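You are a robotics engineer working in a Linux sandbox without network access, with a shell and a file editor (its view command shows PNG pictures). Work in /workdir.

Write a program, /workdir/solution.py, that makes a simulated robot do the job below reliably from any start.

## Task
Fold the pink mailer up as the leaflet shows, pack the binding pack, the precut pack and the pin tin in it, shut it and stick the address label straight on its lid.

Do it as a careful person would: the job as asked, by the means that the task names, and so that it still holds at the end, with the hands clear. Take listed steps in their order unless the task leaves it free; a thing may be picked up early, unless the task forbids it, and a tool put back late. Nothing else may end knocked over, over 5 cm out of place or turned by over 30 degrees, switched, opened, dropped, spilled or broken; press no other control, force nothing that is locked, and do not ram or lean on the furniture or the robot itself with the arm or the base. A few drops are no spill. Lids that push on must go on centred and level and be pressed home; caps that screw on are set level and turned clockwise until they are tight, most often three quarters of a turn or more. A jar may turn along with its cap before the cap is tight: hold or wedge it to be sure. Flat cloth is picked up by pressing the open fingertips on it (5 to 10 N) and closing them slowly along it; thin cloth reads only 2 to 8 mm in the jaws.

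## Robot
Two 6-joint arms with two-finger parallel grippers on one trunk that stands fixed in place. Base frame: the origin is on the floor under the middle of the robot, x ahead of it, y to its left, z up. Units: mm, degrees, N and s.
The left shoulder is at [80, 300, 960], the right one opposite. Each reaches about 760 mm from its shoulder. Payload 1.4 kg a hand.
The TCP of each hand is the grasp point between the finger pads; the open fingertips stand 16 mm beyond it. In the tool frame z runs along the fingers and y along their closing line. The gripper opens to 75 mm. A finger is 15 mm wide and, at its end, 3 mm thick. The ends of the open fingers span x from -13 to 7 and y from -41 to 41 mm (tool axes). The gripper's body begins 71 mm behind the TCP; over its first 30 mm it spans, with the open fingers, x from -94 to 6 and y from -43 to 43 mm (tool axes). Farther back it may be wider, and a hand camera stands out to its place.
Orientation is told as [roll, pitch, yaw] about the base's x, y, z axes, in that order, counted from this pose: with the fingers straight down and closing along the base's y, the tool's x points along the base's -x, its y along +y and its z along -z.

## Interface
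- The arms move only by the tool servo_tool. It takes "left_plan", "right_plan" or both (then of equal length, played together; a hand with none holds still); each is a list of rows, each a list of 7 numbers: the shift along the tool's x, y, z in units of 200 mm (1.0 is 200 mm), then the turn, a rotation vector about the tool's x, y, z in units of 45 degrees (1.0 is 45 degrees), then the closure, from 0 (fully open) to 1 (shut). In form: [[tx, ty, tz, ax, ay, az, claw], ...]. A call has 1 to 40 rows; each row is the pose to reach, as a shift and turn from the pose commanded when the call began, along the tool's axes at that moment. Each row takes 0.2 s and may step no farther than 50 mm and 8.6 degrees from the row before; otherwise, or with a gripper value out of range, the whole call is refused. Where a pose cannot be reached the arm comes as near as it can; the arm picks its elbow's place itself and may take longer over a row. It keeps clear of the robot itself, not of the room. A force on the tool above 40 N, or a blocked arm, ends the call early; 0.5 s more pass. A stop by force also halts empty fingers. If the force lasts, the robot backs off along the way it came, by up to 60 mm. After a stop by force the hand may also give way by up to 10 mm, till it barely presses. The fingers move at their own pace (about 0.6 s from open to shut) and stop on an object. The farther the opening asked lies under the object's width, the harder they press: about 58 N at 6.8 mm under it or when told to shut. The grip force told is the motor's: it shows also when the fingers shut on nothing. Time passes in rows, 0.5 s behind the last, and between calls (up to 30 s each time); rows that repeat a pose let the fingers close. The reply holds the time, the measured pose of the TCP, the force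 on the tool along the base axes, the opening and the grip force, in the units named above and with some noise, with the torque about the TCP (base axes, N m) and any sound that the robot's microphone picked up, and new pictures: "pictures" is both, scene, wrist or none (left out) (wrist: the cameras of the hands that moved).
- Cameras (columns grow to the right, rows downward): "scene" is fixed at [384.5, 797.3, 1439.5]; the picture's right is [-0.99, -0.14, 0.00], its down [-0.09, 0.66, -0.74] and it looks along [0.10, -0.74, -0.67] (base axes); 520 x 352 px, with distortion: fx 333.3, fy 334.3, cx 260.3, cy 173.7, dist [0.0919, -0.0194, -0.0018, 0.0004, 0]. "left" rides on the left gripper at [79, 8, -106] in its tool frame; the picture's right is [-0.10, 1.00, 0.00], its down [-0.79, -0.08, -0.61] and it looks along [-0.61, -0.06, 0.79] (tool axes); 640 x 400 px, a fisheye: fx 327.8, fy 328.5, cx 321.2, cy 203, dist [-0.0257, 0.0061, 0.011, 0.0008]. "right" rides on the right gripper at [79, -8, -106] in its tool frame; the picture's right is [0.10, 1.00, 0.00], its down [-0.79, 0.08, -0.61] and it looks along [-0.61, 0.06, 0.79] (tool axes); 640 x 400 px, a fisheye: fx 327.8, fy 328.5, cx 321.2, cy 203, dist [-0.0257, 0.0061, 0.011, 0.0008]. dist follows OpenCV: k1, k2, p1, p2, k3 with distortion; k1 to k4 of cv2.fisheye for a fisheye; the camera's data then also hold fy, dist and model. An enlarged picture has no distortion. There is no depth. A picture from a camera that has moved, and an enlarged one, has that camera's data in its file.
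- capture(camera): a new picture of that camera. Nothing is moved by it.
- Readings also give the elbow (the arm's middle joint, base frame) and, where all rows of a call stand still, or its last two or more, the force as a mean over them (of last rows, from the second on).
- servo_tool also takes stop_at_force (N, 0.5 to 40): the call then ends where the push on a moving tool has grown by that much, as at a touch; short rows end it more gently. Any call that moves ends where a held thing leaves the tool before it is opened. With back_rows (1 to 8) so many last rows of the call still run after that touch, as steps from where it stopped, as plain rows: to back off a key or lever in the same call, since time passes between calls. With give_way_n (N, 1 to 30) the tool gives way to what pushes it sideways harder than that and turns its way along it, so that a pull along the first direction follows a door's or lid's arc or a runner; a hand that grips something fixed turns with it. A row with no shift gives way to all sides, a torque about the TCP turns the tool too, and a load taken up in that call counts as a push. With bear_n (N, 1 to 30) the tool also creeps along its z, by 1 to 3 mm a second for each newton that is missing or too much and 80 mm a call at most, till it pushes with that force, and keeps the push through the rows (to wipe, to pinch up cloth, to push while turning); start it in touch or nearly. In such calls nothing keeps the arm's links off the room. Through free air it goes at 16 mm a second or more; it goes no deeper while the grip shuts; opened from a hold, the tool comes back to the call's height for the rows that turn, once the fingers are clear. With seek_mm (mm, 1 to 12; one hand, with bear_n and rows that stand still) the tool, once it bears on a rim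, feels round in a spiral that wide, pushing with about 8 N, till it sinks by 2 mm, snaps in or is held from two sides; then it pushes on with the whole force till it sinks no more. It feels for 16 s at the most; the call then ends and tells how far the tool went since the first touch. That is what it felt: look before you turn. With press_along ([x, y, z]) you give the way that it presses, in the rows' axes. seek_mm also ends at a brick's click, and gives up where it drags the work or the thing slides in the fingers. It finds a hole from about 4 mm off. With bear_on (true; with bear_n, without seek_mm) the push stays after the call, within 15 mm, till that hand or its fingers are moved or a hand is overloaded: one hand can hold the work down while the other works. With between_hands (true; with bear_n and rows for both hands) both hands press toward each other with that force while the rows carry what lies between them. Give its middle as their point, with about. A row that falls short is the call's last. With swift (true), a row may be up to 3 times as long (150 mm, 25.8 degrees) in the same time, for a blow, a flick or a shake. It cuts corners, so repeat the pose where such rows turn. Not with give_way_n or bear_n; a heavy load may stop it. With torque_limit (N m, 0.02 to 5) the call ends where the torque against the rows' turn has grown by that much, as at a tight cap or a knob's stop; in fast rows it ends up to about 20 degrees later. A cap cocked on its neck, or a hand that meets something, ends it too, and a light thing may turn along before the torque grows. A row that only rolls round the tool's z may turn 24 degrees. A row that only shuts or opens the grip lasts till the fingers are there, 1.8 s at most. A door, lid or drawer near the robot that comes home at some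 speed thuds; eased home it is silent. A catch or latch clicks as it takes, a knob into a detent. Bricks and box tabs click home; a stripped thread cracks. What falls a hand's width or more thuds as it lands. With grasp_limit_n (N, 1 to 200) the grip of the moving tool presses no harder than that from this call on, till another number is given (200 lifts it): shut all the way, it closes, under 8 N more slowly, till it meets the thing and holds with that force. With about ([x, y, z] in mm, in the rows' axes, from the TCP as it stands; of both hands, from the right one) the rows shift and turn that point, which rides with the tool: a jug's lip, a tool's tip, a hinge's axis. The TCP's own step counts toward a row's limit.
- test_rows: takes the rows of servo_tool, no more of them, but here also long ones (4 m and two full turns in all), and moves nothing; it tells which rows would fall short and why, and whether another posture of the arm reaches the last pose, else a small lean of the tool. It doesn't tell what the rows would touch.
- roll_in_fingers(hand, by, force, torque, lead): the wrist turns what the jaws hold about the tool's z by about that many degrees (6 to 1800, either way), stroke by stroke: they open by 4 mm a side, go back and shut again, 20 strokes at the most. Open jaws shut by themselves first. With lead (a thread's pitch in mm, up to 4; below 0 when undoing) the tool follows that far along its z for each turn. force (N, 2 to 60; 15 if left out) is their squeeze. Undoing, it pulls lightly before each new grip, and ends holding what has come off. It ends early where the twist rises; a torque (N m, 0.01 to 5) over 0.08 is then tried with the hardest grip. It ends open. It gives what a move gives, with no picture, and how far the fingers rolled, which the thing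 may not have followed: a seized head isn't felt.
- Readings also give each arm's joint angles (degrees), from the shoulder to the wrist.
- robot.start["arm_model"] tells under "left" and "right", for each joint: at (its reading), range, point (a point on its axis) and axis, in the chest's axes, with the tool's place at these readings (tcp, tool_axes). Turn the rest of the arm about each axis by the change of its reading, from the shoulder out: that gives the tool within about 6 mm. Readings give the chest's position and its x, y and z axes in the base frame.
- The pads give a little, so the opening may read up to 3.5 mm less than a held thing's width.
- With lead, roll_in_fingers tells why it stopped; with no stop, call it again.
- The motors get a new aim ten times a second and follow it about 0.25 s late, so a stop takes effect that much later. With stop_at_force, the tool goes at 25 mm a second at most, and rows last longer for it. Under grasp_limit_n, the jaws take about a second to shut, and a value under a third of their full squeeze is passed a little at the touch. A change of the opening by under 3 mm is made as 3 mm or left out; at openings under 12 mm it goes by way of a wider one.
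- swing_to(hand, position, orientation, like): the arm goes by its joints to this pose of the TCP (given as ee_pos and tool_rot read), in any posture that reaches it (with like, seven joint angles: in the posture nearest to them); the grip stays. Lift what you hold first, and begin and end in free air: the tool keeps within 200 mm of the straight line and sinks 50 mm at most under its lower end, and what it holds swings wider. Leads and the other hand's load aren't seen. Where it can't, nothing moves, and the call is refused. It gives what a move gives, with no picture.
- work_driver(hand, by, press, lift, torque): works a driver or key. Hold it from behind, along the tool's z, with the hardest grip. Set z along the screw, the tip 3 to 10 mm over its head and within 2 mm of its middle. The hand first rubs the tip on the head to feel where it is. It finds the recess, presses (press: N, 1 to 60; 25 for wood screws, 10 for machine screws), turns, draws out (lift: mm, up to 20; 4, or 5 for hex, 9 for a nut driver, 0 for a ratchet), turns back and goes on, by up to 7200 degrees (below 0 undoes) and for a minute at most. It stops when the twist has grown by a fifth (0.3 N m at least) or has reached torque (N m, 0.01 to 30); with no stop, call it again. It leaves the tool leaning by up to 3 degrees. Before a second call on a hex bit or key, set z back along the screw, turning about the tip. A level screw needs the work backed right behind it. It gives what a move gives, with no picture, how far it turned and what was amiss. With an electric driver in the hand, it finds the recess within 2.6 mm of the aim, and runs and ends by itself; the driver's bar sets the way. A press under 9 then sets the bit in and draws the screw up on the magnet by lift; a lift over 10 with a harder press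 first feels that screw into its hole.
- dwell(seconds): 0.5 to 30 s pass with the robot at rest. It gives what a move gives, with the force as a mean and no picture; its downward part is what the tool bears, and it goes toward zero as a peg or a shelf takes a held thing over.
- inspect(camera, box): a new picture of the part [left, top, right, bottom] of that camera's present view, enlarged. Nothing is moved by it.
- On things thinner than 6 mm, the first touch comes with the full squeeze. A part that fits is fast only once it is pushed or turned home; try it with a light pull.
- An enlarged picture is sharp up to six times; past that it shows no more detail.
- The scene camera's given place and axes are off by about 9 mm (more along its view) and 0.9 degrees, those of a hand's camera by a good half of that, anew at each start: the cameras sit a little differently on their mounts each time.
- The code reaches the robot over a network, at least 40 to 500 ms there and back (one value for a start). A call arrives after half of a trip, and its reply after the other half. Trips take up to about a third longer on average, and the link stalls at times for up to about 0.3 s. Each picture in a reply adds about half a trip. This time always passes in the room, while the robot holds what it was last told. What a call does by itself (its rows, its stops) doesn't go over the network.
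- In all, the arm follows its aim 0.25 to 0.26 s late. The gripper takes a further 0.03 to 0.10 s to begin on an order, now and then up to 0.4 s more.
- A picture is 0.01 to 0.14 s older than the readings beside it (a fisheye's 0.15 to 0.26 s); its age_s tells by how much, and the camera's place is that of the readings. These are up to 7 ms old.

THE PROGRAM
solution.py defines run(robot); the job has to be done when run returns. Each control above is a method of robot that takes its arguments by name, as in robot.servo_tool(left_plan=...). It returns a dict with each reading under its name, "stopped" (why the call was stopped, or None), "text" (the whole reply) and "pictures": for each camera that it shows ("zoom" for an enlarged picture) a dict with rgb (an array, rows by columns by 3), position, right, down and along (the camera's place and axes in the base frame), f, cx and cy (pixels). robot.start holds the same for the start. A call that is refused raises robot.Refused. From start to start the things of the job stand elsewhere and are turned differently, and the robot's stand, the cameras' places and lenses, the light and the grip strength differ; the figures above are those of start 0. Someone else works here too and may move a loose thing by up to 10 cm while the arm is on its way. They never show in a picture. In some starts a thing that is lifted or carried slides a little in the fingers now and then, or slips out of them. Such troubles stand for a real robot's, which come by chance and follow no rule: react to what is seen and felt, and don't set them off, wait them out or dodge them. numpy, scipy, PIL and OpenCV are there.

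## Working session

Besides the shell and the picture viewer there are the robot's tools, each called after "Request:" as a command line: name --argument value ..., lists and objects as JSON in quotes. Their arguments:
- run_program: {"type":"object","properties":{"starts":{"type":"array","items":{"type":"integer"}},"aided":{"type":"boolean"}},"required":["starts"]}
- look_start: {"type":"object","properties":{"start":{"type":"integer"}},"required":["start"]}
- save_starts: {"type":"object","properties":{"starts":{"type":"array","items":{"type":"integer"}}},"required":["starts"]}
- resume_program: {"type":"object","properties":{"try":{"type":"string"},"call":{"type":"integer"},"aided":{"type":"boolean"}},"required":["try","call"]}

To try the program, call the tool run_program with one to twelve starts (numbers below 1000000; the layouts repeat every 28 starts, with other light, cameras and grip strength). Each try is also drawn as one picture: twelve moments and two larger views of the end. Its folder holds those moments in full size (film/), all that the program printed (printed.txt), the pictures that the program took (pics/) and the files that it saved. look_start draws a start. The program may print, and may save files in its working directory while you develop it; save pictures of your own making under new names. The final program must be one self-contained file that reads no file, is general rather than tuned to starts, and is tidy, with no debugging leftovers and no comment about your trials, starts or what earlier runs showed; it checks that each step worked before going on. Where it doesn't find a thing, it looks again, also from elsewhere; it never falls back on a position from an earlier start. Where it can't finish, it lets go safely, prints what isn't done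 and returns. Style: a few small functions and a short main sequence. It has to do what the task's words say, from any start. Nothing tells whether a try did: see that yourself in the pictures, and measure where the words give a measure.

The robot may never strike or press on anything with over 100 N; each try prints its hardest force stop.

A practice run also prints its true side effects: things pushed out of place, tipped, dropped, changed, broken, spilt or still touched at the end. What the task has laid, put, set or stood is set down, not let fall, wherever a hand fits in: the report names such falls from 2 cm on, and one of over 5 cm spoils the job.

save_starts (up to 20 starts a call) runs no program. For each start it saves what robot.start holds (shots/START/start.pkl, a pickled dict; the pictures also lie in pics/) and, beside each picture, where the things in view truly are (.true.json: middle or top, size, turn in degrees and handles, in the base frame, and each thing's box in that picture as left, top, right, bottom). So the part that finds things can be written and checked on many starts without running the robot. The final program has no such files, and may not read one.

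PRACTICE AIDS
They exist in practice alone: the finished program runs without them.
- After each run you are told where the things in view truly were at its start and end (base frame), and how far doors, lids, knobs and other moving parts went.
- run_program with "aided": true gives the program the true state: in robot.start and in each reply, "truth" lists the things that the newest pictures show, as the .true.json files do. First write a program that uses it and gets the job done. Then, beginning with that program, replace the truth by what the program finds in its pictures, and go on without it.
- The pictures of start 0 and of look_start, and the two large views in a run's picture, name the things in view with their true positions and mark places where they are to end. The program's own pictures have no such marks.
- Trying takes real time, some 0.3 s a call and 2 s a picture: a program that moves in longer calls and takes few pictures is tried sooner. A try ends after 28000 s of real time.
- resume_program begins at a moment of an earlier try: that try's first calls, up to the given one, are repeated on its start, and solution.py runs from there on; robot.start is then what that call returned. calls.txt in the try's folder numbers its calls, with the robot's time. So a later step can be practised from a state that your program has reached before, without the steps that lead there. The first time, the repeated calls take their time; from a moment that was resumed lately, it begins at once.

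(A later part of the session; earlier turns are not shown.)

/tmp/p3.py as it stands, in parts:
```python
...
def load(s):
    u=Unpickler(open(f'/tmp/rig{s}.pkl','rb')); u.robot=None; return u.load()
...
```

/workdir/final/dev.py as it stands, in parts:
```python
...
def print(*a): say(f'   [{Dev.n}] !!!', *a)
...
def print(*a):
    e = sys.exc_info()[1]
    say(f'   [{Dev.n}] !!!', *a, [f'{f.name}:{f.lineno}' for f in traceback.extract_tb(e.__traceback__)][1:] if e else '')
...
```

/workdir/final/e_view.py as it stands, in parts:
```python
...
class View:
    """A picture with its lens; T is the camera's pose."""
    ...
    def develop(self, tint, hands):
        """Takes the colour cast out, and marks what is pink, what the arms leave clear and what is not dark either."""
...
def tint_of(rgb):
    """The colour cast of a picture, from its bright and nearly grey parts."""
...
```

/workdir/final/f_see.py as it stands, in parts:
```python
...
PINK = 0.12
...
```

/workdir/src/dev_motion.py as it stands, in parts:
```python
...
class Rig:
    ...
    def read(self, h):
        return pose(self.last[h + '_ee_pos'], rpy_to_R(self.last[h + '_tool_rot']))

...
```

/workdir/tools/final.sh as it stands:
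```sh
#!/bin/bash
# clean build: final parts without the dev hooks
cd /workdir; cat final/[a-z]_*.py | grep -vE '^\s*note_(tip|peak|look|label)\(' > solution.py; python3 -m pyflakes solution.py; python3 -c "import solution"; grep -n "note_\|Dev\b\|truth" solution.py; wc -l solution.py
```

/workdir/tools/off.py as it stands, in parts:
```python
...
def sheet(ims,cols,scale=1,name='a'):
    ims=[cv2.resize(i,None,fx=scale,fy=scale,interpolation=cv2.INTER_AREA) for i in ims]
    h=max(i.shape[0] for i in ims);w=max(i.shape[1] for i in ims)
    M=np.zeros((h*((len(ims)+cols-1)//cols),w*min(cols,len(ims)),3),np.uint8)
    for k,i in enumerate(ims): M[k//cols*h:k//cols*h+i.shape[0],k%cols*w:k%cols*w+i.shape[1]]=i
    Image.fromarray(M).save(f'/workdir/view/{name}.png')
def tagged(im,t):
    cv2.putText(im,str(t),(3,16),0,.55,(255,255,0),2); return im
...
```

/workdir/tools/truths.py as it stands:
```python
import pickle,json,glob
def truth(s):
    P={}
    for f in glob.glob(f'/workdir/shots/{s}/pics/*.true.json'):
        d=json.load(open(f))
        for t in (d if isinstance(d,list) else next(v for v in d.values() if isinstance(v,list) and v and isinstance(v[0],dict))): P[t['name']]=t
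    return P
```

```bash
cd /workdir && cat > tools/lint.py <<'E'
import ast,sys,collections,builtins
src=open('/workdir/solution.py').read(); t=ast.parse(src)
loads=collections.Counter(n.id for n in ast.walk(t) if isinstance(n,ast.Name) and isinstance(n.ctx,ast.Load))
attrs=collections.Counter(n.attr for n in ast.walk(t) if isinstance(n,ast.Attribute) and isinstance(n.ctx,ast.Load))
for n in t.body:
    names=[n.name] if isinstance(n,(ast.FunctionDef,ast.ClassDef)) else [x.id for x in ast.walk(n) if isinstance(x,ast.Name) and isinstance(x.ctx,ast.Store)] if isinstance(n,ast.Assign) else [(a.asname or a.name) for a in n.names] if isinstance(n,(ast.Import,ast.ImportFrom)) else []
    for k in names:
        if not loads[k] and k!='run': print('unused global',k)
    if isinstance(n,ast.ClassDef):
        for m in n.body:
            if isinstance(m,ast.FunctionDef) and not attrs[m.name] and m.name[0]!='_': print('unused method',n.name,m.name)
for a in {n.attr for n in ast.walk(t) if isinstance(n,ast.Attribute) and isinstance(n.ctx,ast.Store)}:
    if not attrs[a]: print('unused attr',a)
stores={n.id for n in ast.walk(t) if isinstance(n,ast.Name) and isinstance(n.ctx,ast.Store)}|{n.arg for n in ast.walk(t) if isinstance(n,ast.arg)}|{n.name for n in ast.walk(t) if isinstance(n,(ast.FunctionDef,ast.ClassDef,ast.ExceptHandler))}|{(a.asname or a.name) for n in ast.walk(t) if isinstance(n,(ast.Import,ast.ImportFrom)) for a in n.names}
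for k in loads:
    if k not in stores and not hasattr(builtins,k): print('undefined',k)
for f in ast.walk(t):
    if isinstance(f,ast.FunctionDef):
        l={n.id for n in ast.walk(f) if isinstance(n,ast.Name) and isinstance(n.ctx,ast.Load)}
        s={n.id for n in ast.walk(f) if isinstance(n,ast.Name) and isinstance(n.ctx,ast.Store)}|{a.arg for a in f.args.args}
        if s-l-{'_','self'}: print('unused in',f.name,s-l-{'_','self'})
print('longest line',max(map(len,src.splitlines())))
E
sed -i 's/python3 -m pyflakes solution.py/python3 tools\/lint.py/' tools/final.sh; tools/final.sh; cat final/g_calibrate.py
```

```text
longest line 132
2300 solution.py


# ---------------------------------------------------------------- calibrating on the flat blank

FLAW_SPREAD = np.repeat([3, 3, 0.7, 1], [6, 3, 3, 6])
SPREADS = np.r_[FLAW_SPREAD, FLAW_SPREAD, 12, 12, 25, 1, 1, 1, 5, 1, 1]
SIGHTING_NOISE = np.diag(np.repeat([0.6, 0.15], 3) ** 2)
FLAT = Mailer(EYE).angles


def mailer_in(view, angles, M, span, turn):
    return Estimate([view], search_mailer([view], angles, M, span, turn), angles, np.repeat([25, 5], 3), {}, 20)


def sight_blank(rig, view, hand):
    """Notes how the blank lies before a camera."""
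    seen = mailer_in(view, FLAT, rig.box.M, 45, 8)
    if seen.seen > 60 and seen.agreement > 0.7:
        weights = np.linalg.cholesky(inv(seen.covariance + SIGHTING_NOISE)).T
        q = hand.motor_joints(hand.joints()) if hand else np.zeros(6)
        rig.sightings.append((hand.side if hand else 0, q, inv(view.T) @ seen.M, weights))
        fit_flaws(rig)


def fit_flaws(rig):
    """Finds the flaws of arms, cameras and trunk, and the blank's place, that explain the sightings."""
    sides, q, seen, weights = map(np.array, zip(*rig.sightings))

    def adopt(x):
        rig.left.flaws, rig.right.flaws, rig.scene_flaws, rig.trunk_flaws, place = np.split(x, (18, 36, 42, 45))
        rig.left.trunk = rig.right.trunk = pose(960 * UP) @ nudge(np.r_[0, 0, rig.trunk_flaws, 0]) @ pose(-960 * UP)
        rig.box.M = lying(*place)

    def misfit(x):
        adopt(x)
        cameras = np.tile(rig.scene.T @ nudge(rig.scene_flaws), (len(q), 1, 1))
        for hand in rig.hands:
            own = q[sides == hand.side]
            cameras[sides == hand.side] = hand.forward(own + slack(own, hand.flaws)) @ hand.camera @ nudge(hand.flaws[6:12])
        return np.r_[(weights @ change(seen, inv(cameras) @ rig.box.M)[..., None]).ravel(), x[:45] / SPREADS]

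    start = np.r_[rig.left.flaws, rig.right.flaws, rig.scene_flaws, rig.trunk_flaws, rig.box.M[:2, 3], yaw_of(rig.box.M)]
    adopt(least_squares(misfit, start, loss='soft_l1', f_scale=2, max_nfev=8).x)


def viewpoints(hand, count):
    """Tool poses, as unlike as may be, from which the hand's camera sees the mailer well."""
    def some(low, high):
        return chance.uniform(low, high, 3000)

    chance = np.random.default_rng(0)
    R = lean(hand.side * some(-130, 40), some(0, 55), some(-110, 110))
    targets = apply(hand.rig.box.M, np.c_[some(-60, 60), some(0, 110), some(0, 0)])
    T = at(targets - (R @ hand.camera[:3, 2]) * some(240, 380)[:, None], R, hand.camera[:3, 3])
    q, margin = hand.solve(T)
    shapes = hand.shapes(q)
    balls = shapes[:, 0]
    good = (margin > 10) & ((balls[..., 2] - RADII).min(1) > TABLE + 105) & (balls[..., 0].max(1) < 590)
    good &= (stand_gap(shapes) > 40) & ((R @ hand.camera[:3, 2])[:, 2] < -0.6) & (abs(balls[:, :12, 1]).max(1) < 400)
    good &= hand.room(q, 75, cKDTree(hand.rig.box.points()))[1] > 50
    good[good] = arm_gap(shapes[good], hand.other.shapes(hand.other.joints())) > 60
    T, q = T[good], q[good] * (1.5, 2, 1.5, 1, 1, 0.7)
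    chosen = [norm(q - q.mean(0)).argmin()] if good.any() else []
    while len(chosen) < min(count, len(q)):
        chosen.append(norm(q[:, None] - q[chosen]).min(1).argmax())
    tour = chosen[:1]
    while len(tour) < len(chosen):
        tour.append(min(set(chosen) - set(tour), key=lambda k: norm(q[k] - q[tour[-1]])))
    return T[tour]


def glances(hand, count):
    """Views of the mailer from a free hand, one after another; then the hand goes to its rest."""
    for T in viewpoints(hand, count):
        hand.travel(T, 75)
        yield hand_view(hand)
    hand.rest()


def overviews(rig):
    """Views of the whole table, one after another: from the scene camera, then from the hands held high."""
    rig.rest()
    yield scene_view(rig)
    for hand in rig.hands:
        for x, y, towards in ((330, 300, 0), (330, 330, -80), (350, 90, 40)):
            hand.other.rest()
            hand.travel(at((x, y * hand.side, 955), lean(towards * hand.side, 0)), 75)
            yield hand_view(hand)
        hand.rest()


def find_mailer(rig, angles, agreement):
    """Looks for the mailer all over the table; returns its pose."""
    for view in overviews(rig):
        seen = max((mailer_in(view, angles, lying(440, 40, yaw), 280, 20) for yaw in range(0, 360, 45)),
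                   key=lambda e: e.seen * e.agreement ** 2)
        if seen.seen > 160 * agreement and seen.agreement > agreement:
            heart = apply(seen.M, HEART)
            heart += (heart - view.T[:3, 3]) * (heart[2] - TABLE) / (view.T[2, 3] - heart[2])
            return lying(*heart[:2], yaw_of(seen.M)) @ pose(-HEART)
    raise Failed('the mailer was not found')


def calibrate(rig, count=12):
    """Looks at the flat blank from many postures, to learn where the hands and cameras truly are."""
    for _ in range(3):
        rig.box, rig.sightings = Mailer(find_mailer(rig, FLAT, 0.75)), []
        rig.rest()
        sight_blank(rig, scene_view(rig, rig.box.points()), None)
        for hand in rig.hands:
            for view in glances(hand, count):
                sight_blank(rig, view, hand)
        again = Estimate([scene_view(rig, rig.box.points())], rig.box.M, FLAT, (1, 1, 0.5, 0.1, 0.1, 0.3), {}, 5)
        if again.agreement > 0.6 and len(rig.sightings) > 1.5 * count:
            return
    raise Failed('the hands could not be calibrated on the blank')
```

```bash
cd /workdir && tools/final.sh && grep -n "has_sprung_up\|label_on_lid\|OVER_LID" solution.py && ls runs | tail -3
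```

```text
longest line 132
2300 solution.py
1314:OVER_LID = backed(label_press(0, 25), 130)
2088:    if has_sprung_up(rig):
2093:def has_sprung_up(rig):
2187:def label_on_lid(rig):
2189:    views = approach(rig.left, OVER_LID, 75)
2199:    if label_on_lid(rig) is not None:
2203:    approach(left, OVER_LID, 75)
2223:    if has_sprung_up(rig):
2225:    L = label_on_lid(rig)
077_start50
077_start52
077_start54
```

Request:
run_program --starts '[100,101,102,103,104,105,106,107,108,109,110,111]' --aided false

```text
start 100: the program ran to its end; ended at 2005 s after 996 calls; force stops 0; side effects: none; picture: runs/078_start100/film.png
truly, at the start (base frame, mm): pink mailer middle [490.0, 19.0, 741.0], turned 142.0 degrees; binding pack middle [330.0, -350.0, 748.0], turned 116.0 degrees; pink mailer inside top [488.0, 16.0, 742.0], turned 142.0 degrees; precut pack middle [334.0, 248.0, 748.0], turned -123.0 degrees; pin tin middle [481.0, 239.0, 748.0], turned 22.0 degrees; address label middle [592.0, -363.0, 815.0], turned -122.0 degrees; pink mailer tuck flap middle [327.0, -188.0, 741.0], turned to -0.0 degrees (shut 90.0, open 0.0); pink mailer lid middle [380.0, -121.0, 741.0], turned to 0.0 degrees (shut 90.0, open 0.0); pink mailer left lid wing middle [464.0, -189.0, 741.0], turned to 0.0 degrees (shut 90.0, open 0.0); pink mailer right lid wing middle [294.0, -55.0, 741.0], turned to 0.0 degrees (shut 90.0, open 0.0); pink mailer back wall middle [435.0, -52.0, 741.0], turned to -0.0 degrees (shut 90.0, open 0.0); pink mailer right back ear middle [344.0, 22.0, 741.0], turned to 0.0 degrees (shut 90.0, open 0.0); pink mailer right inner wall middle [341.0, 137.0, 741.0], turned to 0.0 degrees (shut 90.0, open 0.0); pink mailer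 right wall top middle [367.0, 117.0, 741.0], turned to 0.0 degrees (shut 90.0, open 0.0); pink mailer right outer wall middle [393.0, 96.0, 741.0], turned to -0.0 degrees (shut 90.0, open 0.0); pink mailer left back ear middle [527.0, -123.0, 741.0], turned to 0.0 degrees (shut 90.0, open 0.0)
truly, at the end (base frame, mm): address label middle [431.0, -44.0, 802.0], turned -77.0 degrees; cone pin middle [410.0, -675.0, 784.0], turned -90.0 degrees
truly, parts that move: pink mailer tuck flap turns from 90 (shut) to 0 (open) degrees: -0 at the start, -0.9 to 126 on the way, 88.7 at the end; pink mailer lid turns from 90 (shut) to 0 (open) degrees: 0 at the start, -84 to 90.9 on the way, 90.9 at the end; pink mailer left lid wing turns from 90 (shut) to 0 (open) degrees: 0 at the start, -0.3 to 155.3 on the way, 90.8 at the end; pink mailer right lid wing turns from 90 (shut) to 0 (open) degrees: 0 at the start, 0 to 152.7 on the way, 91.5 at the end; pink mailer back wall turns from 90 (shut) to 0 (open) degrees: -0 at the start, -1.4 to 123 on the way, 91.1 at the end; pink mailer right back ear turns from 90 (shut) to 0 (open) degrees: 0 at the start, -79.7 to 171.9 on the way, 89.5 at the end; pink mailer right inner wall turns from 90 (shut) to 0 (open) degrees: 0 at the start, 0 to 107.3 on the way, 91.6 at the end; pink mailer right wall top turns from 90 (shut) to 0 (open) degrees: 0 at the start, 0 to 101 on the way, 87.8 at the end
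the precut pack is not between the fingers
The mailer is packed, shut and labelled.

start 101: the program ran to its end; ended at 2099 s after 967 calls; force stops 0; side effects: none; picture: runs/078_start101/film.png
truly, at the start (base frame, mm): pink mailer middle [456.0, 154.0, 741.0], turned -102.0 degrees; binding pack middle [488.0, -304.0, 748.0], turned 107.0 degrees; pink mailer inside top [460.0, 153.0, 742.0], turned -102.0 degrees; precut pack middle [680.0, 253.0, 750.0], turned -51.0 degrees; pin tin middle [621.0, 365.0, 748.0], turned 104.0 degrees; address label middle [702.0, -219.0, 815.0], turned -57.0 degrees; pink mailer front wall middle [369.0, 173.0, 741.0], turned to 0.0 degrees (shut 90.0, open 0.0); pink mailer left front ear middle [395.0, 287.0, 741.0], turned to -0.0 degrees (shut 90.0, open 0.0); pink mailer right front ear middle [345.0, 59.0, 741.0], turned to -0.0 degrees (shut 90.0, open 0.0); pink mailer left outer wall middle [482.0, 276.0, 741.0], turned to -0.0 degrees (shut 90.0, open 0.0); pink mailer right outer wall middle [429.0, 32.0, 741.0], turned to -0.0 degrees (shut 90.0, open 0.0); pink mailer left wall top middle [490.0, 308.0, 741.0], turned to 0.0 degrees (shut 90.0, open 0.0); pink mailer back wall middle [543.0, 135.0, 741.0], turned to -0.0 degrees (shut 90.0, open 0.0); pink mailer right wall top middle [422.0, 0.0, 741.0], turned to 0.0 degrees (shut 90.0, open 0.0); pink mailer left inner wall middle [497.0, 340.0, 741.0], turned to 0.0 degrees (shut 90.0, open 0.0); pink mailer left back ear middle [567.0, 249.0, 741.0], turned to 0.0 degrees (shut 90.0, open 0.0)
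truly, at the end (base frame, mm): address label middle [438.0, -81.0, 802.0], turned -74.0 degrees
truly, parts that move: pink mailer front wall turns from 90 (shut) to 0 (open) degrees: 0 at the start, 0 to 137.9 on the way, 89.2 at the end; pink mailer left front ear turns from 90 (shut) to 0 (open) degrees: -0 at the start, -1.4 to 147.5 on the way, 89.5 at the end; pink mailer right front ear turns from 90 (shut) to 0 (open) degrees: -0 at the start, -1.5 to 146.6 on the way, 89.5 at the end; pink mailer left outer wall turns from 90 (shut) to 0 (open) degrees: -0 at the start, -9 to 90.4 on the way, 89.6 at the end; pink mailer right outer wall turns from 90 (shut) to 0 (open) degrees: -0 at the start, -0 to 90.4 on the way, 89.6 at the end; pink mailer left wall top turns from 90 (shut) to 0 (open) degrees: 0 at the start, -14.6 to 103.6 on the way, 89.3 at the end; pink mailer back wall turns from 90 (shut) to 0 (open) degrees: -0 at the start, -1.2 to 159.5 on the way, 91.1 at the end; pink mailer right wall top turns from 90 (shut) to 0 (open) degrees: 0 at the start, 0 to 104.2 on the way, 87.2 at the end
the binding pack is not between the fingers
The mailer is packed, shut and labelled.

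start 102: the program ran to its end; ended at 1762 s after 929 calls; force stops 0; side effects: none; picture: runs/078_start102/film.png
truly, at the start (base frame, mm): pink mailer middle [417.0, -24.0, 741.0], turned -108.0 degrees; binding pack middle [514.0, -300.0, 748.0], turned 110.0 degrees; pink mailer inside top [421.0, -25.0, 742.0], turned -108.0 degrees; precut pack middle [312.0, 255.0, 748.0], turned 119.0 degrees; pin tin middle [404.0, 249.0, 748.0], turned -178.0 degrees; address label middle [615.0, -317.0, 815.0], turned -85.0 degrees; pink mailer left front ear middle [369.0, 114.0, 741.0], turned to -0.0 degrees (shut 90.0, open 0.0); pink mailer front wall middle [332.0, 3.0, 741.0], turned to 0.0 degrees (shut 90.0, open 0.0); pink mailer right front ear middle [298.0, -108.0, 741.0], turned to -0.0 degrees (shut 90.0, open 0.0); pink mailer right outer wall middle [380.0, -142.0, 741.0], turned to -0.0 degrees (shut 90.0, open 0.0); pink mailer right wall top middle [370.0, -174.0, 741.0], turned to 0.0 degrees (shut 90.0, open 0.0); pink mailer left outer wall middle [455.0, 95.0, 741.0], turned to -0.0 degrees (shut 90.0, open 0.0); pink mailer right inner wall middle [360.0, -205.0, 741.0], turned to 0.0 degrees (shut 90.0, open 0.0); pink mailer left wall top middle [465.0, 127.0, 741.0], turned to 0.0 degrees (shut 90.0, open 0.0); pink mailer left inner wall middle [475.0, 158.0, 741.0], turned to 0.0 degrees (shut 90.0, open 0.0); pink mailer right back ear middle [466.0, -161.0, 741.0], turned to 0.0 degrees (shut 90.0, open 0.0)
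truly, at the end (base frame, mm): address label middle [427.0, -61.0, 802.0], turned -76.0 degrees; cone pin middle [410.0, -625.0, 784.0], turned -90.0 degrees
truly, parts that move: pink mailer left front ear turns from 90 (shut) to 0 (open) degrees: -0 at the start, -0.6 to 147.7 on the way, 90.1 at the end; pink mailer front wall turns from 90 (shut) to 0 (open) degrees: 0 at the start, 0 to 137.3 on the way, 89.3 at the end; pink mailer right front ear turns from 90 (shut) to 0 (open) degrees: -0 at the start, -0.7 to 148.5 on the way, 89.5 at the end; pink mailer right outer wall turns from 90 (shut) to 0 (open) degrees: -0 at the start, -0 to 90.4 on the way, 89.6 at the end; pink mailer right wall top turns from 90 (shut) to 0 (open) degrees: 0 at the start, 0 to 104 on the way, 87.7 at the end; pink mailer left outer wall turns from 90 (shut) to 0 (open) degrees: -0 at the start, -7.6 to 90.4 on the way, 89.6 at the end; pink mailer right inner wall turns from 90 (shut) to 0 (open) degrees: 0 at the start, 0 to 106.8 on the way, 91.6 at the end; pink mailer left wall top turns from 90 (shut) to 0 (open) degrees: 0 at the start, -12.9 to 103.4 on the way, 89.1 at the end
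The mailer is packed, shut and labelled.

start 103: the program ran to its end; ended at 1885 s after 970 calls; force stops 0; side effects: none; picture: runs/078_start103/film.png
truly, at the start (base frame, mm): pink mailer middle [411.0, 90.0, 741.0], turned -89.0 degrees; binding pack middle [485.0, -310.0, 748.0], turned 176.0 degrees; pink mailer inside top [415.0, 90.0, 742.0], turned -89.0 degrees; precut pack middle [427.0, 412.0, 748.0], turned -58.0 degrees; pin tin middle [625.0, 305.0, 748.0], turned 48.0 degrees; address label middle [595.0, -123.0, 815.0], turned -109.0 degrees; cone pin middle [460.0, -525.0, 784.0], turned -90.0 degrees; pink mailer left front ear middle [321.0, 205.0, 741.0], turned to -0.0 degrees (shut 90.0, open 0.0); pink mailer left outer wall middle [409.0, 214.0, 741.0], turned to -0.0 degrees (shut 90.0, open 0.0); cone pin middle [505.0, -525.0, 784.0], turned -90.0 degrees; pink mailer left wall top middle [409.0, 248.0, 741.0], turned to 0.0 degrees (shut 90.0, open 0.0); pink mailer left inner wall middle [408.0, 280.0, 741.0], turned to 0.0 degrees (shut 90.0, open 0.0); pink mailer front wall middle [321.0, 89.0, 741.0], turned to 0.0 degrees (shut 90.0, open 0.0); cone pin middle [550.0, -525.0, 784.0], turned -90.0 degrees; pink mailer left back ear middle [497.0, 208.0, 741.0], turned to 0.0 degrees (shut 90.0, open 0.0); thread guide middle [535.0, -428.0, 753.0], turned -180.0 degrees
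truly, at the end (base frame, mm): address label middle [411.0, -47.0, 802.0], turned -79.0 degrees
truly, parts that move: pink mailer left front ear turns from 90 (shut) to 0 (open) degrees: -0 at the start, -1.7 to 145.3 on the way, 90 at the end; pink mailer left outer wall turns from 90 (shut) to 0 (open) degrees: -0 at the start, -7.3 to 90.4 on the way, 89.6 at the end; pink mailer left wall top turns from 90 (shut) to 0 (open) degrees: 0 at the start, -12.5 to 102.5 on the way, 88.7 at the end; pink mailer left inner wall turns from 90 (shut) to 0 (open) degrees: 0 at the start, -12.9 to 107.7 on the way, 90.7 at the end; pink mailer front wall turns from 90 (shut) to 0 (open) degrees: 0 at the start, 0 to 138.1 on the way, 89.4 at the end; pink mailer left back ear turns from 90 (shut) to 0 (open) degrees: 0 at the start, -80.1 to 139.4 on the way, 89.5 at the end; pink mailer right inner wall turns from 90 (shut) to 0 (open) degrees: 0 at the start, 0 to 106.2 on the way, 91.7 at the end; pink mailer back wall turns from 90 (shut) to 0 (open) degrees: -0 at the start, -0.7 to 142.2 on the way, 90.9 at the end
The mailer is packed, shut and labelled.

start 104: the program ran to its end; ended at 2055 s after 970 calls; force stops 0; side effects: none; picture: runs/078_start104/film.png
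truly, at the start (base frame, mm): pink mailer middle [447.0, -48.0, 741.0], turned -58.0 degrees; binding pack middle [345.0, -317.0, 748.0], turned 28.0 degrees; pink mailer inside top [451.0, -46.0, 742.0], turned -58.0 degrees; precut pack middle [384.0, 217.0, 748.0], turned -15.0 degrees; pin tin middle [476.0, 208.0, 748.0], turned -159.0 degrees; address label middle [465.0, -429.0, 815.0], turned -64.0 degrees; pink mailer right front ear middle [434.0, -194.0, 741.0], turned to -0.0 degrees (shut 90.0, open 0.0); pink mailer front wall middle [372.0, -95.0, 741.0], turned to 0.0 degrees (shut 90.0, open 0.0); pink mailer left front ear middle [311.0, 5.0, 741.0], turned to -0.0 degrees (shut 90.0, open 0.0); pink mailer left inner wall middle [347.0, 114.0, 741.0], turned to 0.0 degrees (shut 90.0, open 0.0); pink mailer left wall top middle [365.0, 86.0, 741.0], turned to 0.0 degrees (shut 90.0, open 0.0); pink mailer left outer wall middle [382.0, 57.0, 741.0], turned to -0.0 degrees (shut 90.0, open 0.0); pink mailer right outer wall middle [513.0, -154.0, 741.0], turned to -0.0 degrees (shut 90.0, open 0.0); pink mailer right wall top middle [530.0, -183.0, 741.0], turned to 0.0 degrees (shut 90.0, open 0.0); pink mailer right inner wall middle [548.0, -211.0, 741.0], turned to 0.0 degrees (shut 90.0, open 0.0); pink mailer left back ear middle [461.0, 97.0, 741.0], turned to 0.0 degrees (shut 90.0, open 0.0)
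truly, at the end (base frame, mm): address label middle [450.0, -82.0, 802.0], turned -77.0 degrees; cone pin middle [410.0, -675.0, 784.0], turned -90.0 degrees
truly, parts that move: pink mailer right front ear turns from 90 (shut) to 0 (open) degrees: -0 at the start, -1.3 to 147.3 on the way, 89.5 at the end; pink mailer front wall turns from 90 (shut) to 0 (open) degrees: 0 at the start, 0 to 139.5 on the way, 89.3 at the end; pink mailer left front ear turns from 90 (shut) to 0 (open) degrees: -0 at the start, -3.9 to 148.8 on the way, 89.5 at the end; pink mailer left inner wall turns from 90 (shut) to 0 (open) degrees: 0 at the start, -19.1 to 108.2 on the way, 90.4 at the end; pink mailer left wall top turns from 90 (shut) to 0 (open) degrees: 0 at the start, -14.6 to 103.7 on the way, 89.7 at the end; pink mailer left outer wall turns from 90 (shut) to 0 (open) degrees: -0 at the start, -8.6 to 90.4 on the way, 89.6 at the end; pink mailer right outer wall turns from 90 (shut) to 0 (open) degrees: -0 at the start, -0 to 90.4 on the way, 89.6 at the end; pink mailer right wall top turns from 90 (shut) to 0 (open) degrees: 0 at the start, 0 to 104.1 on the way, 87.6 at the end
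The mailer is packed, shut and labelled.

start 105: the program ran to its end; ended at 1995 s after 975 calls; force stops 0; side effects: none; picture: runs/078_start105/film.png
truly, at the start (base frame, mm): pink mailer middle [380.0, 23.0, 741.0], turned -72.0 degrees; binding pack middle [491.0, -290.0, 748.0], turned 175.0 degrees; pink mailer inside top [384.0, 24.0, 742.0], turned -72.0 degrees; precut pack middle [364.0, 417.0, 748.0], turned -139.0 degrees; pin tin middle [412.0, 329.0, 748.0], turned 108.0 degrees; address label middle [601.0, -290.0, 815.0], turned -66.0 degrees; pink mailer left wall top middle [332.0, 173.0, 741.0], turned to 0.0 degrees (shut 90.0, open 0.0); pink mailer left inner wall middle [322.0, 205.0, 741.0], turned to 0.0 degrees (shut 90.0, open 0.0); pink mailer left outer wall middle [342.0, 142.0, 741.0], turned to -0.0 degrees (shut 90.0, open 0.0); pink mailer left front ear middle [261.0, 107.0, 741.0], turned to -0.0 degrees (shut 90.0, open 0.0); pink mailer front wall middle [296.0, -4.0, 741.0], turned to 0.0 degrees (shut 90.0, open 0.0); pink mailer right front ear middle [333.0, -115.0, 741.0], turned to -0.0 degrees (shut 90.0, open 0.0); pink mailer left back ear middle [428.0, 161.0, 741.0], turned to 0.0 degrees (shut 90.0, open 0.0); pink mailer right outer wall middle [419.0, -95.0, 741.0], turned to -0.0 degrees (shut 90.0, open 0.0); pink mailer right wall top middle [429.0, -127.0, 741.0], turned to 0.0 degrees (shut 90.0, open 0.0); pink mailer back wall middle [466.0, 51.0, 741.0], turned to -0.0 degrees (shut 90.0, open 0.0)
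truly, at the end (base frame, mm): pink mailer middle [430.0, -69.0, 741.0], turned -78.0 degrees; address label middle [433.0, -68.0, 802.0], turned -78.0 degrees; cone pin middle [410.0, -575.0, 784.0], turned -90.0 degrees
truly, parts that move: pink mailer left wall top turns from 90 (shut) to 0 (open) degrees: 0 at the start, -12.8 to 103.6 on the way, 88.4 at the end; pink mailer left inner wall turns from 90 (shut) to 0 (open) degrees: 0 at the start, -13.2 to 107.9 on the way, 91 at the end; pink mailer left outer wall turns from 90 (shut) to 0 (open) degrees: -0 at the start, -7.6 to 90.4 on the way, 89.6 at the end; pink mailer left front ear turns from 90 (shut) to 0 (open) degrees: -0 at the start, -0.5 to 146.7 on the way, 89.5 at the end; pink mailer front wall turns from 90 (shut) to 0 (open) degrees: 0 at the start, 0 to 134.9 on the way, 89.3 at the end; pink mailer right front ear turns from 90 (shut) to 0 (open) degrees: -0 at the start, -0.2 to 146.6 on the way, 89.5 at the end; pink mailer left back ear turns from 90 (shut) to 0 (open) degrees: 0 at the start, -80.3 to 144.2 on the way, 89.5 at the end; pink mailer right outer wall turns from 90 (shut) to 0 (open) degrees: -0 at the start, -0 to 90.4 on the way, 89.6 at the end
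the lid does not go home
The mailer is packed, shut and labelled.

start 106: the program ran to its end; ended at 1812 s after 935 calls; force stops 0; side effects: none; picture: runs/078_start106/film.png
truly, at the start (base frame, mm): pink mailer middle [410.0, 107.0, 741.0], turned -94.0 degrees; binding pack middle [388.0, -349.0, 748.0], turned -93.0 degrees; pink mailer inside top [414.0, 107.0, 742.0], turned -94.0 degrees; precut pack middle [647.0, 327.0, 748.0], turned -62.0 degrees; pin tin middle [411.0, 309.0, 750.0], turned -84.0 degrees; address label middle [641.0, -188.0, 815.0], turned -118.0 degrees; cone pin middle [460.0, -575.0, 784.0], turned -90.0 degrees; cone pin middle [505.0, -575.0, 784.0], turned -90.0 degrees; thread guide middle [535.0, -478.0, 753.0], turned -180.0 degrees; cone pin middle [550.0, -575.0, 784.0], turned -90.0 degrees; square mast middle [600.0, -575.0, 834.0], turned -90.0 degrees; pink mailer left inner wall middle [424.0, 297.0, 741.0], turned to -0.0 degrees (shut 90.0, open 0.0); pink mailer left wall top middle [422.0, 264.0, 741.0], turned to -0.0 degrees (shut 90.0, open 0.0); cone stand base middle [541.0, -760.0, 764.0], turned -90.0 degrees; pink mailer left front ear middle [331.0, 230.0, 741.0], turned to -0.0 degrees (shut 90.0, open 0.0); pink mailer left outer wall middle [419.0, 231.0, 741.0], turned to -0.0 degrees (shut 90.0, open 0.0)
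truly, at the end (base frame, mm): address label middle [445.0, -59.0, 802.0], turned -75.0 degrees; cone pin middle [460.0, -575.0, 784.0], turned -90.0 degrees
truly, parts that move: pink mailer left inner wall turns from 90 (shut) to 0 (open) degrees: -0 at the start, -12 to 106.9 on the way, 90.3 at the end; pink mailer left wall top turns from 90 (shut) to 0 (open) degrees: -0 at the start, -11.7 to 103.2 on the way, 89 at the end; pink mailer left front ear turns from 90 (shut) to 0 (open) degrees: -0 at the start, -2.8 to 145.6 on the way, 89.5 at the end; pink mailer left outer wall turns from 90 (shut) to 0 (open) degrees: -0 at the start, -8 to 90.4 on the way, 89.6 at the end; pink mailer front wall turns from 90 (shut) to 0 (open) degrees: 0 at the start, 0 to 138.8 on the way, 89.4 at the end; pink mailer back wall turns from 90 (shut) to 0 (open) degrees: -0 at the start, -0.7 to 166.7 on the way, 91 at the end; pink mailer left back ear turns from 90 (shut) to 0 (open) degrees: 0 at the start, -79.9 to 142.4 on the way, 89.5 at the end; pink mailer right front ear turns from 90 (shut) to 0 (open) degrees: -0 at the start, -1.4 to 149.1 on the way, 89.5 at the end
The mailer is packed, shut and labelled.

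start 107: the program ran to its end; ended at 1728 s after 892 calls; force stops 0; side effects: none; picture: runs/078_start107/film.png
truly, at the start (base frame, mm): pink mailer middle [380.0, -40.0, 741.0], turned -61.0 degrees; binding pack middle [382.0, -390.0, 748.0], turned -20.0 degrees; pink mailer inside top [384.0, -38.0, 742.0], turned -61.0 degrees; precut pack middle [306.0, 197.0, 750.0], turned 76.0 degrees; pin tin middle [533.0, 89.0, 750.0], turned -92.0 degrees; address label middle [494.0, -436.0, 815.0], turned -64.0 degrees; pink mailer right front ear middle [361.0, -185.0, 741.0], turned to -0.0 degrees (shut 90.0, open 0.0); pink mailer left front ear middle [246.0, 18.0, 741.0], turned to -0.0 degrees (shut 90.0, open 0.0); pink mailer left outer wall middle [319.0, 68.0, 741.0], turned to -0.0 degrees (shut 90.0, open 0.0); pink mailer left wall top middle [303.0, 97.0, 741.0], turned to -0.0 degrees (shut 90.0, open 0.0); pink mailer right outer wall middle [441.0, -149.0, 741.0], turned to -0.0 degrees (shut 90.0, open 0.0); pink mailer right wall top middle [458.0, -178.0, 741.0], turned to -0.0 degrees (shut 90.0, open 0.0); pink mailer front wall middle [303.0, -84.0, 741.0], turned to -0.0 degrees (shut 90.0, open 0.0); pink mailer left inner wall middle [287.0, 126.0, 741.0], turned to -0.0 degrees (shut 90.0, open 0.0); pink mailer right inner wall middle [474.0, -206.0, 741.0], turned to -0.0 degrees (shut 90.0, open 0.0); pink mailer left back ear middle [400.0, 105.0, 741.0], turned to 0.0 degrees (shut 90.0, open 0.0)
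truly, at the end (base frame, mm): pink mailer middle [426.0, -50.0, 741.0], turned -77.0 degrees; address label middle [420.0, -50.0, 802.0], turned -77.0 degrees
truly, parts that move: pink mailer right front ear turns from 90 (shut) to 0 (open) degrees: -0 at the start, -1.5 to 146.5 on the way, 89.5 at the end; pink mailer left front ear turns from 90 (shut) to 0 (open) degrees: -0 at the start, -1.6 to 146.2 on the way, 89.5 at the end; pink mailer left outer wall turns from 90 (shut) to 0 (open) degrees: -0 at the start, -6.1 to 90.4 on the way, 89.6 at the end; pink mailer left wall top turns from 90 (shut) to 0 (open) degrees: -0 at the start, -9.2 to 103.4 on the way, 88.7 at the end; pink mailer right outer wall turns from 90 (shut) to 0 (open) degrees: -0 at the start, -0 to 90.4 on the way, 89.6 at the end; pink mailer right wall top turns from 90 (shut) to 0 (open) degrees: -0 at the start, -0 to 104 on the way, 87.7 at the end; pink mailer front wall turns from 90 (shut) to 0 (open) degrees: -0 at the start, -0 to 138 on the way, 89.4 at the end; pink mailer left inner wall turns from 90 (shut) to 0 (open) degrees: -0 at the start, -9.6 to 105.5 on the way, 90.7 at the end
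The mailer is packed, shut and labelled.

start 108: the program ran to its end; ended at 2060 s after 983 calls; force stops 0; side effects: none; picture: runs/078_start108/film.png
truly, at the start (base frame, mm): pink mailer middle [418.0, -95.0, 741.0], turned -96.0 degrees; binding pack middle [470.0, -376.0, 748.0], turned 119.0 degrees; pink mailer inside top [422.0, -96.0, 742.0], turned -96.0 degrees; precut pack middle [350.0, 247.0, 748.0], turned -153.0 degrees; pin tin middle [545.0, 120.0, 748.0], turned 16.0 degrees; address label middle [575.0, -387.0, 815.0], turned -123.0 degrees; pink mailer left front ear middle [342.0, 30.0, 741.0], turned to -0.0 degrees (shut 90.0, open 0.0); pink mailer front wall middle [329.0, -87.0, 741.0], turned to 0.0 degrees (shut 90.0, open 0.0); pink mailer left outer wall middle [430.0, 29.0, 741.0], turned to -0.0 degrees (shut 90.0, open 0.0); pink mailer left wall top middle [433.0, 62.0, 741.0], turned to 0.0 degrees (shut 90.0, open 0.0); pink mailer left inner wall middle [436.0, 95.0, 741.0], turned to 0.0 degrees (shut 90.0, open 0.0); pink mailer right front ear middle [319.0, -203.0, 741.0], turned to -0.0 degrees (shut 90.0, open 0.0); pink mailer right outer wall middle [406.0, -219.0, 741.0], turned to -0.0 degrees (shut 90.0, open 0.0); pink mailer right wall top middle [403.0, -252.0, 741.0], turned to 0.0 degrees (shut 90.0, open 0.0); pink mailer right inner wall middle [399.0, -285.0, 741.0], turned to 0.0 degrees (shut 90.0, open 0.0); pink mailer left back ear middle [517.0, 13.0, 741.0], turned to 0.0 degrees (shut 90.0, open 0.0)
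truly, at the end (base frame, mm): pink mailer middle [430.0, -58.0, 741.0], turned -78.0 degrees; address label middle [429.0, -60.0, 802.0], turned -78.0 degrees; cone pin middle [410.0, -675.0, 784.0], turned -90.0 degrees
truly, parts that move: pink mailer left front ear turns from 90 (shut) to 0 (open) degrees: -0 at the start, -1.5 to 144.8 on the way, 89.5 at the end; pink mailer front wall turns from 90 (shut) to 0 (open) degrees: 0 at the start, 0 to 137.9 on the way, 89.3 at the end; pink mailer left outer wall turns from 90 (shut) to 0 (open) degrees: -0 at the start, -8.7 to 90.4 on the way, 89.6 at the end; pink mailer left wall top turns from 90 (shut) to 0 (open) degrees: 0 at the start, -14.7 to 102.3 on the way, 88.1 at the end; pink mailer left inner wall turns from 90 (shut) to 0 (open) degrees: 0 at the start, -16 to 106.5 on the way, 91.2 at the end; pink mailer right front ear turns from 90 (shut) to 0 (open) degrees: -0 at the start, -1.5 to 145.5 on the way, 89.5 at the end; pink mailer right outer wall turns from 90 (shut) to 0 (open) degrees: -0 at the start, -0 to 90.4 on the way, 89.6 at the end; pink mailer right wall top turns from 90 (shut) to 0 (open) degrees: 0 at the start, 0 to 104.2 on the way, 87.8 at the end
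the blank did not tip
the pin tin is not between the fingers
The mailer is packed, shut and labelled.

start 109: the program ran to its end; ended at 2133 s after 1090 calls; force stops 0; side effects: none; picture: runs/078_start109/film.png
truly, at the start (base frame, mm): pink mailer middle [511.0, 158.0, 741.0], turned 133.0 degrees; binding pack middle [526.0, -163.0, 748.0], turned -35.0 degrees; pink mailer inside top [509.0, 155.0, 742.0], turned 133.0 degrees; precut pack middle [539.0, 403.0, 748.0], turned -169.0 degrees; pin tin middle [719.0, 289.0, 748.0], turned 128.0 degrees; address label middle [703.0, -185.0, 815.0], turned -96.0 degrees; pink mailer right back ear middle [368.0, 184.0, 741.0], turned to 0.0 degrees (shut 90.0, open 0.0); pink mailer right inner wall middle [382.0, 298.0, 741.0], turned to -0.0 degrees (shut 90.0, open 0.0); pink mailer right wall top middle [404.0, 274.0, 741.0], turned to -0.0 degrees (shut 90.0, open 0.0); pink mailer right outer wall middle [427.0, 250.0, 741.0], turned to -0.0 degrees (shut 90.0, open 0.0); pink mailer right lid wing middle [306.0, 116.0, 741.0], turned to 0.0 degrees (shut 90.0, open 0.0); pink mailer back wall middle [446.0, 97.0, 741.0], turned to -0.0 degrees (shut 90.0, open 0.0); cone pin middle [510.0, -525.0, 784.0], turned -90.0 degrees; pink mailer right front ear middle [497.0, 304.0, 741.0], turned to -0.0 degrees (shut 90.0, open 0.0); pink mailer lid middle [381.0, 38.0, 741.0], turned to -0.0 degrees (shut 90.0, open 0.0); cone pin middle [555.0, -525.0, 784.0], turned -90.0 degrees
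truly, at the end (base frame, mm): address label middle [437.0, -62.0, 802.0], turned -79.0 degrees
truly, parts that move: pink mailer right back ear turns from 90 (shut) to 0 (open) degrees: 0 at the start, -79.8 to 141.8 on the way, 89.5 at the end; pink mailer right inner wall turns from 90 (shut) to 0 (open) degrees: -0 at the start, -0 to 107.1 on the way, 91.9 at the end; pink mailer right wall top turns from 90 (shut) to 0 (open) degrees: -0 at the start, -0 to 104.2 on the way, 87.5 at the end; pink mailer right outer wall turns from 90 (shut) to 0 (open) degrees: -0 at the start, -0 to 90.4 on the way, 89.6 at the end; pink mailer right lid wing turns from 90 (shut) to 0 (open) degrees: 0 at the start, 0 to 152.6 on the way, 91.2 at the end; pink mailer back wall turns from 90 (shut) to 0 (open) degrees: -0 at the start, -1.9 to 148.1 on the way, 91.1 at the end; pink mailer right front ear turns from 90 (shut) to 0 (open) degrees: -0 at the start, -1.2 to 147.1 on the way, 89.5 at the end; pink mailer lid turns from 90 (shut) to 0 (open) degrees: -0 at the start, -84.4 to 91 on the way, 91 at the end
the left hand missed the lid
The mailer is packed, shut and labelled.

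start 110: the program ran to its end; ended at 1858 s after 920 calls; force stops 0; side effects: none; picture: runs/078_start110/film.png
truly, at the start (base frame, mm): pink mailer middle [325.0, 30.0, 741.0], turned -82.0 degrees; binding pack middle [300.0, -320.0, 748.0], turned -119.0 degrees; pink mailer inside top [329.0, 31.0, 742.0], turned -82.0 degrees; precut pack middle [403.0, 320.0, 748.0], turned -30.0 degrees; pin tin middle [500.0, 272.0, 748.0], turned 75.0 degrees; address label middle [511.0, -244.0, 815.0], turned -81.0 degrees; pink mailer left outer wall middle [307.0, 153.0, 741.0], turned to -0.0 degrees (shut 90.0, open 0.0); pink mailer left wall top middle [302.0, 186.0, 741.0], turned to 0.0 degrees (shut 90.0, open 0.0); pink mailer left inner wall middle [298.0, 219.0, 741.0], turned to 0.0 degrees (shut 90.0, open 0.0); pink mailer left front ear middle [221.0, 133.0, 741.0], turned to -0.0 degrees (shut 90.0, open 0.0); pink mailer left back ear middle [395.0, 159.0, 741.0], turned to 0.0 degrees (shut 90.0, open 0.0); pink mailer right front ear middle [255.0, -98.0, 741.0], turned to -0.0 degrees (shut 90.0, open 0.0); pink mailer right outer wall middle [343.0, -93.0, 741.0], turned to -0.0 degrees (shut 90.0, open 0.0); pink mailer front wall middle [237.0, 17.0, 741.0], turned to 0.0 degrees (shut 90.0, open 0.0); pink mailer right wall top middle [348.0, -126.0, 741.0], turned to 0.0 degrees (shut 90.0, open 0.0); pink mailer back wall middle [414.0, 43.0, 741.0], turned to -0.0 degrees (shut 90.0, open 0.0)
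truly, at the end (base frame, mm): pink mailer middle [427.0, -52.0, 741.0], turned -74.0 degrees; address label middle [426.0, -53.0, 802.0], turned -74.0 degrees; cone pin middle [360.0, -525.0, 784.0], turned -90.0 degrees; cone pin middle [405.0, -525.0, 784.0], turned -90.0 degrees; cone pin middle [450.0, -525.0, 784.0], turned -90.0 degrees
truly, parts that move: pink mailer left outer wall turns from 90 (shut) to 0 (open) degrees: -0 at the start, -7.5 to 90.4 on the way, 89.6 at the end; pink mailer left wall top turns from 90 (shut) to 0 (open) degrees: 0 at the start, -12.3 to 101.1 on the way, 89.6 at the end; pink mailer left inner wall turns from 90 (shut) to 0 (open) degrees: 0 at the start, -12.6 to 106.3 on the way, 89.7 at the end; pink mailer left front ear turns from 90 (shut) to 0 (open) degrees: -0 at the start, -3.1 to 146.4 on the way, 89.5 at the end; pink mailer left back ear turns from 90 (shut) to 0 (open) degrees: 0 at the start, -76.9 to 141.9 on the way, 89.5 at the end; pink mailer right front ear turns from 90 (shut) to 0 (open) degrees: -0 at the start, -1.4 to 144.8 on the way, 89.5 at the end; pink mailer right outer wall turns from 90 (shut) to 0 (open) degrees: -0 at the start, -0 to 90.4 on the way, 89.6 at the end; pink mailer front wall turns from 90 (shut) to 0 (open) degrees: 0 at the start, 0 to 139 on the way, 89.3 at the end
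The mailer is packed, shut and labelled.

start 111: the program ran to its end; ended at 1672 s after 880 calls; force stops 0; side effects: none; picture: runs/078_start111/film.png
truly, at the start (base frame, mm): pink mailer middle [421.0, -76.0, 741.0], turned -65.0 degrees; binding pack middle [416.0, -397.0, 748.0], turned 78.0 degrees; pink mailer inside top [425.0, -74.0, 742.0], turned -65.0 degrees; precut pack middle [631.0, 191.0, 748.0], turned -82.0 degrees; pin tin middle [471.0, 300.0, 748.0], turned 11.0 degrees; address label middle [595.0, -379.0, 815.0], turned -84.0 degrees; pink mailer right front ear middle [392.0, -219.0, 741.0], turned to -0.0 degrees (shut 90.0, open 0.0); pink mailer front wall middle [340.0, -114.0, 741.0], turned to 0.0 degrees (shut 90.0, open 0.0); pink mailer right outer wall middle [474.0, -188.0, 741.0], turned to -0.0 degrees (shut 90.0, open 0.0); pink mailer right wall top middle [489.0, -218.0, 741.0], turned to 0.0 degrees (shut 90.0, open 0.0); pink mailer right inner wall middle [503.0, -248.0, 741.0], turned to 0.0 degrees (shut 90.0, open 0.0); pink mailer left front ear middle [291.0, -8.0, 741.0], turned to -0.0 degrees (shut 90.0, open 0.0); pink mailer right back ear middle [550.0, -144.0, 741.0], turned to 0.0 degrees (shut 90.0, open 0.0); pink mailer back wall middle [502.0, -37.0, 741.0], turned to -0.0 degrees (shut 90.0, open 0.0); pink mailer left outer wall middle [368.0, 37.0, 741.0], turned to -0.0 degrees (shut 90.0, open 0.0); pink mailer left wall top middle [353.0, 67.0, 741.0], turned to 0.0 degrees (shut 90.0, open 0.0)
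truly, at the end (base frame, mm): address label middle [427.0, -24.0, 802.0], turned -75.0 degrees; cone pin middle [460.0, -625.0, 784.0], turned -90.0 degrees
truly, parts that move: pink mailer right front ear turns from 90 (shut) to 0 (open) degrees: -0 at the start, -1.3 to 145.4 on the way, 89.5 at the end; pink mailer front wall turns from 90 (shut) to 0 (open) degrees: 0 at the start, 0 to 140.1 on the way, 89.3 at the end; pink mailer right outer wall turns from 90 (shut) to 0 (open) degrees: -0 at the start, -0.1 to 90.4 on the way, 89.6 at the end; pink mailer right wall top turns from 90 (shut) to 0 (open) degrees: 0 at the start, 0 to 104.1 on the way, 87.4 at the end; pink mailer right inner wall turns from 90 (shut) to 0 (open) degrees: 0 at the start, 0 to 107.4 on the way, 91.9 at the end; pink mailer left front ear turns from 90 (shut) to 0 (open) degrees: -0 at the start, -4.8 to 144.9 on the way, 89.5 at the end; pink mailer right back ear turns from 90 (shut) to 0 (open) degrees: 0 at the start, -76.8 to 144.4 on the way, 89.5 at the end; pink mailer back wall turns from 90 (shut) to 0 (open) degrees: -0 at the start, -2 to 156.3 on the way, 91.1 at the end
The mailer is packed, shut and labelled.
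```

```bash
cd /workdir && cp solution.py clean078.py && cp -r final final_078; ls runs/078_start100 runs/078_start100/film; ls runs/078_start100/pics | tail -8
```

```text
runs/078_start100:
calls.txt
film
film.png
pics
printed.txt
solution.py

runs/078_start100/film:
00_0s.png
01_57s.png
02_123s.png
03_206s.png
04_319s.png
05_485s.png
06_727s.png
07_943s.png
08_1196s.png
09_1476s.png
10_1733s.png
11_2005s.png
990_zoom.json
990_zoom.png
992_right.json
992_right.png
995_zoom.json
995_zoom.png
997_left.json
997_left.png
```

View /workdir/runs/078_start105/film.png

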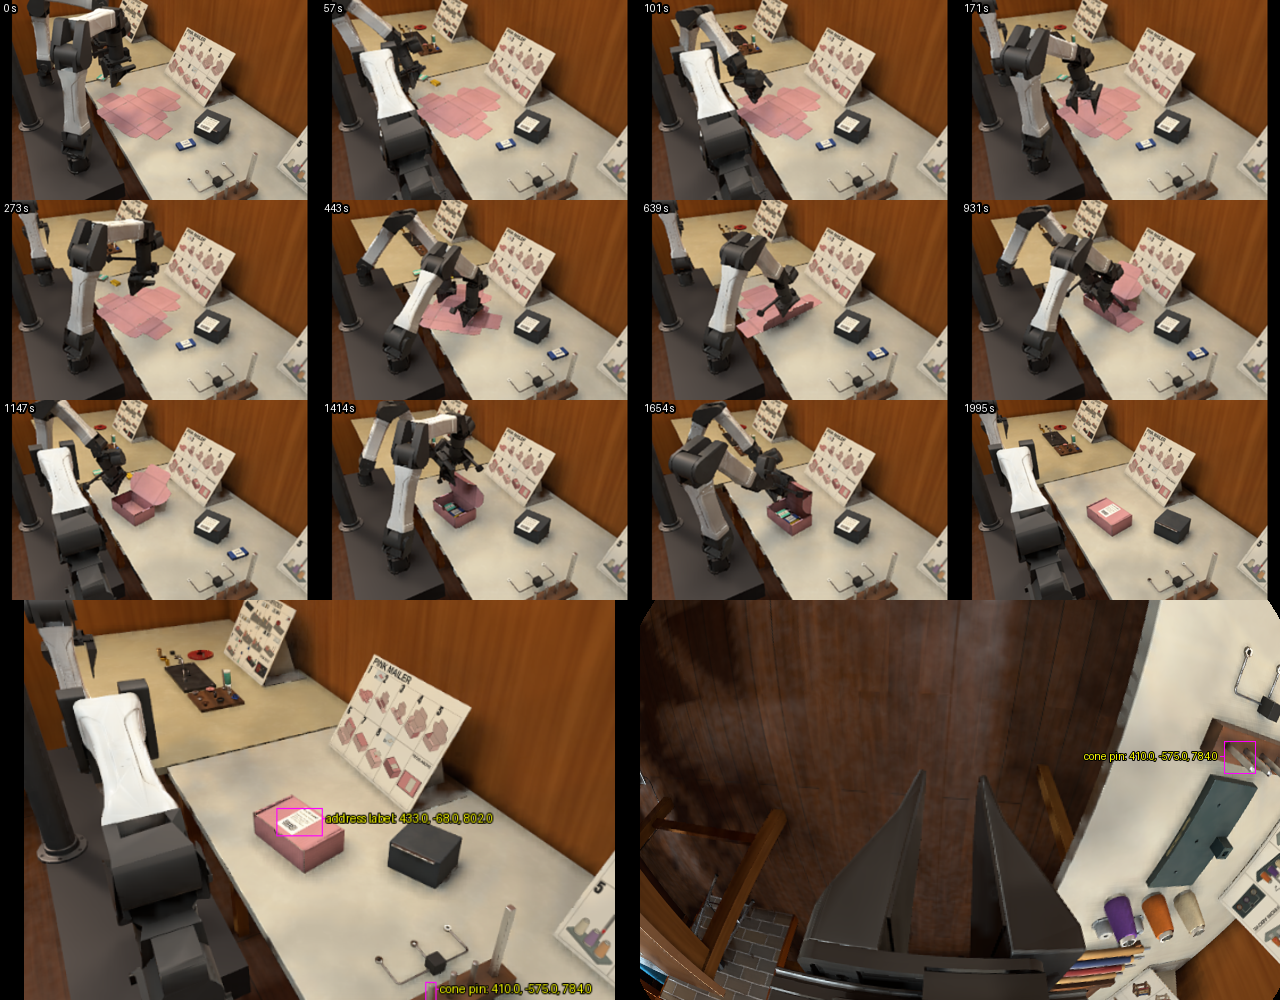

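```bash
cd /workdir && cat > tools/ends.py <<'E'
exec(open('/workdir/tools/off.py').read())
run=int(sys.argv[1]); A,B=[],[]
for d in sorted(glob.glob(f'runs/{run:03d}_start*')):
    fs=sorted(glob.glob(f'{d}/pics/*.png'),key=lambda f:int(os.path.basename(f).split('_')[0]))
    rd=lambda f:np.array(Image.open(f).convert('RGB'))
    f=[f for f in fs if 'left' in f][-1]; im=rd(f)[::-1,::-1]
    A.append(tagged(cv2.resize(im[130:400,140:500],None,fx=1.1,fy=1.1),d.split('start')[1]))
    # the last hand picture that shows all three packs' colours next to pink
    best=None
    for f in fs[::-1]:
        if 'zoom' in f or 'scene' in f: continue
        p=json.load(open(f[:-4]+'.json')); p['rgb']=rd(f); v=View(p).develop(tint_of(p['rgb']),[])
        ms=[h(v)&(v.light>25) for h in (is_blue,is_yellow,is_teal)]
        near=cv2.dilate(np.uint8(v.pink>PINK+.05),np.ones((41,41)))>0
        n=[cv2.morphologyEx(np.uint8(m&near),cv2.MORPH_OPEN,np.ones((3,3))).sum() for m in ms]
        if min(n)>250: best=f; break
    if best: B.append(tagged(cv2.resize(rd(best)[::-1,::-1],None,fx=.62,fy=.62),d.split('start')[1]+' '+os.path.basename(best)))
    else: print('no packed view',d)
sheet(A,4,name='a'); sheet(B,4,name='b')
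E
python3 tools/ends.py 78
```

```text
Traceback (most recent call last):
  File "/workdir/tools/ends.py", line 1, in <module>
    exec(open('/workdir/tools/off.py').read())
    ~~~~^^^^^^^^^^^^^^^^^^^^^^^^^^^^^^^^^^^^^^
  File "<string>", line 5, in <module>
NameError: name 'builtins' is not defined. Did you forget to import 'builtins'?
```

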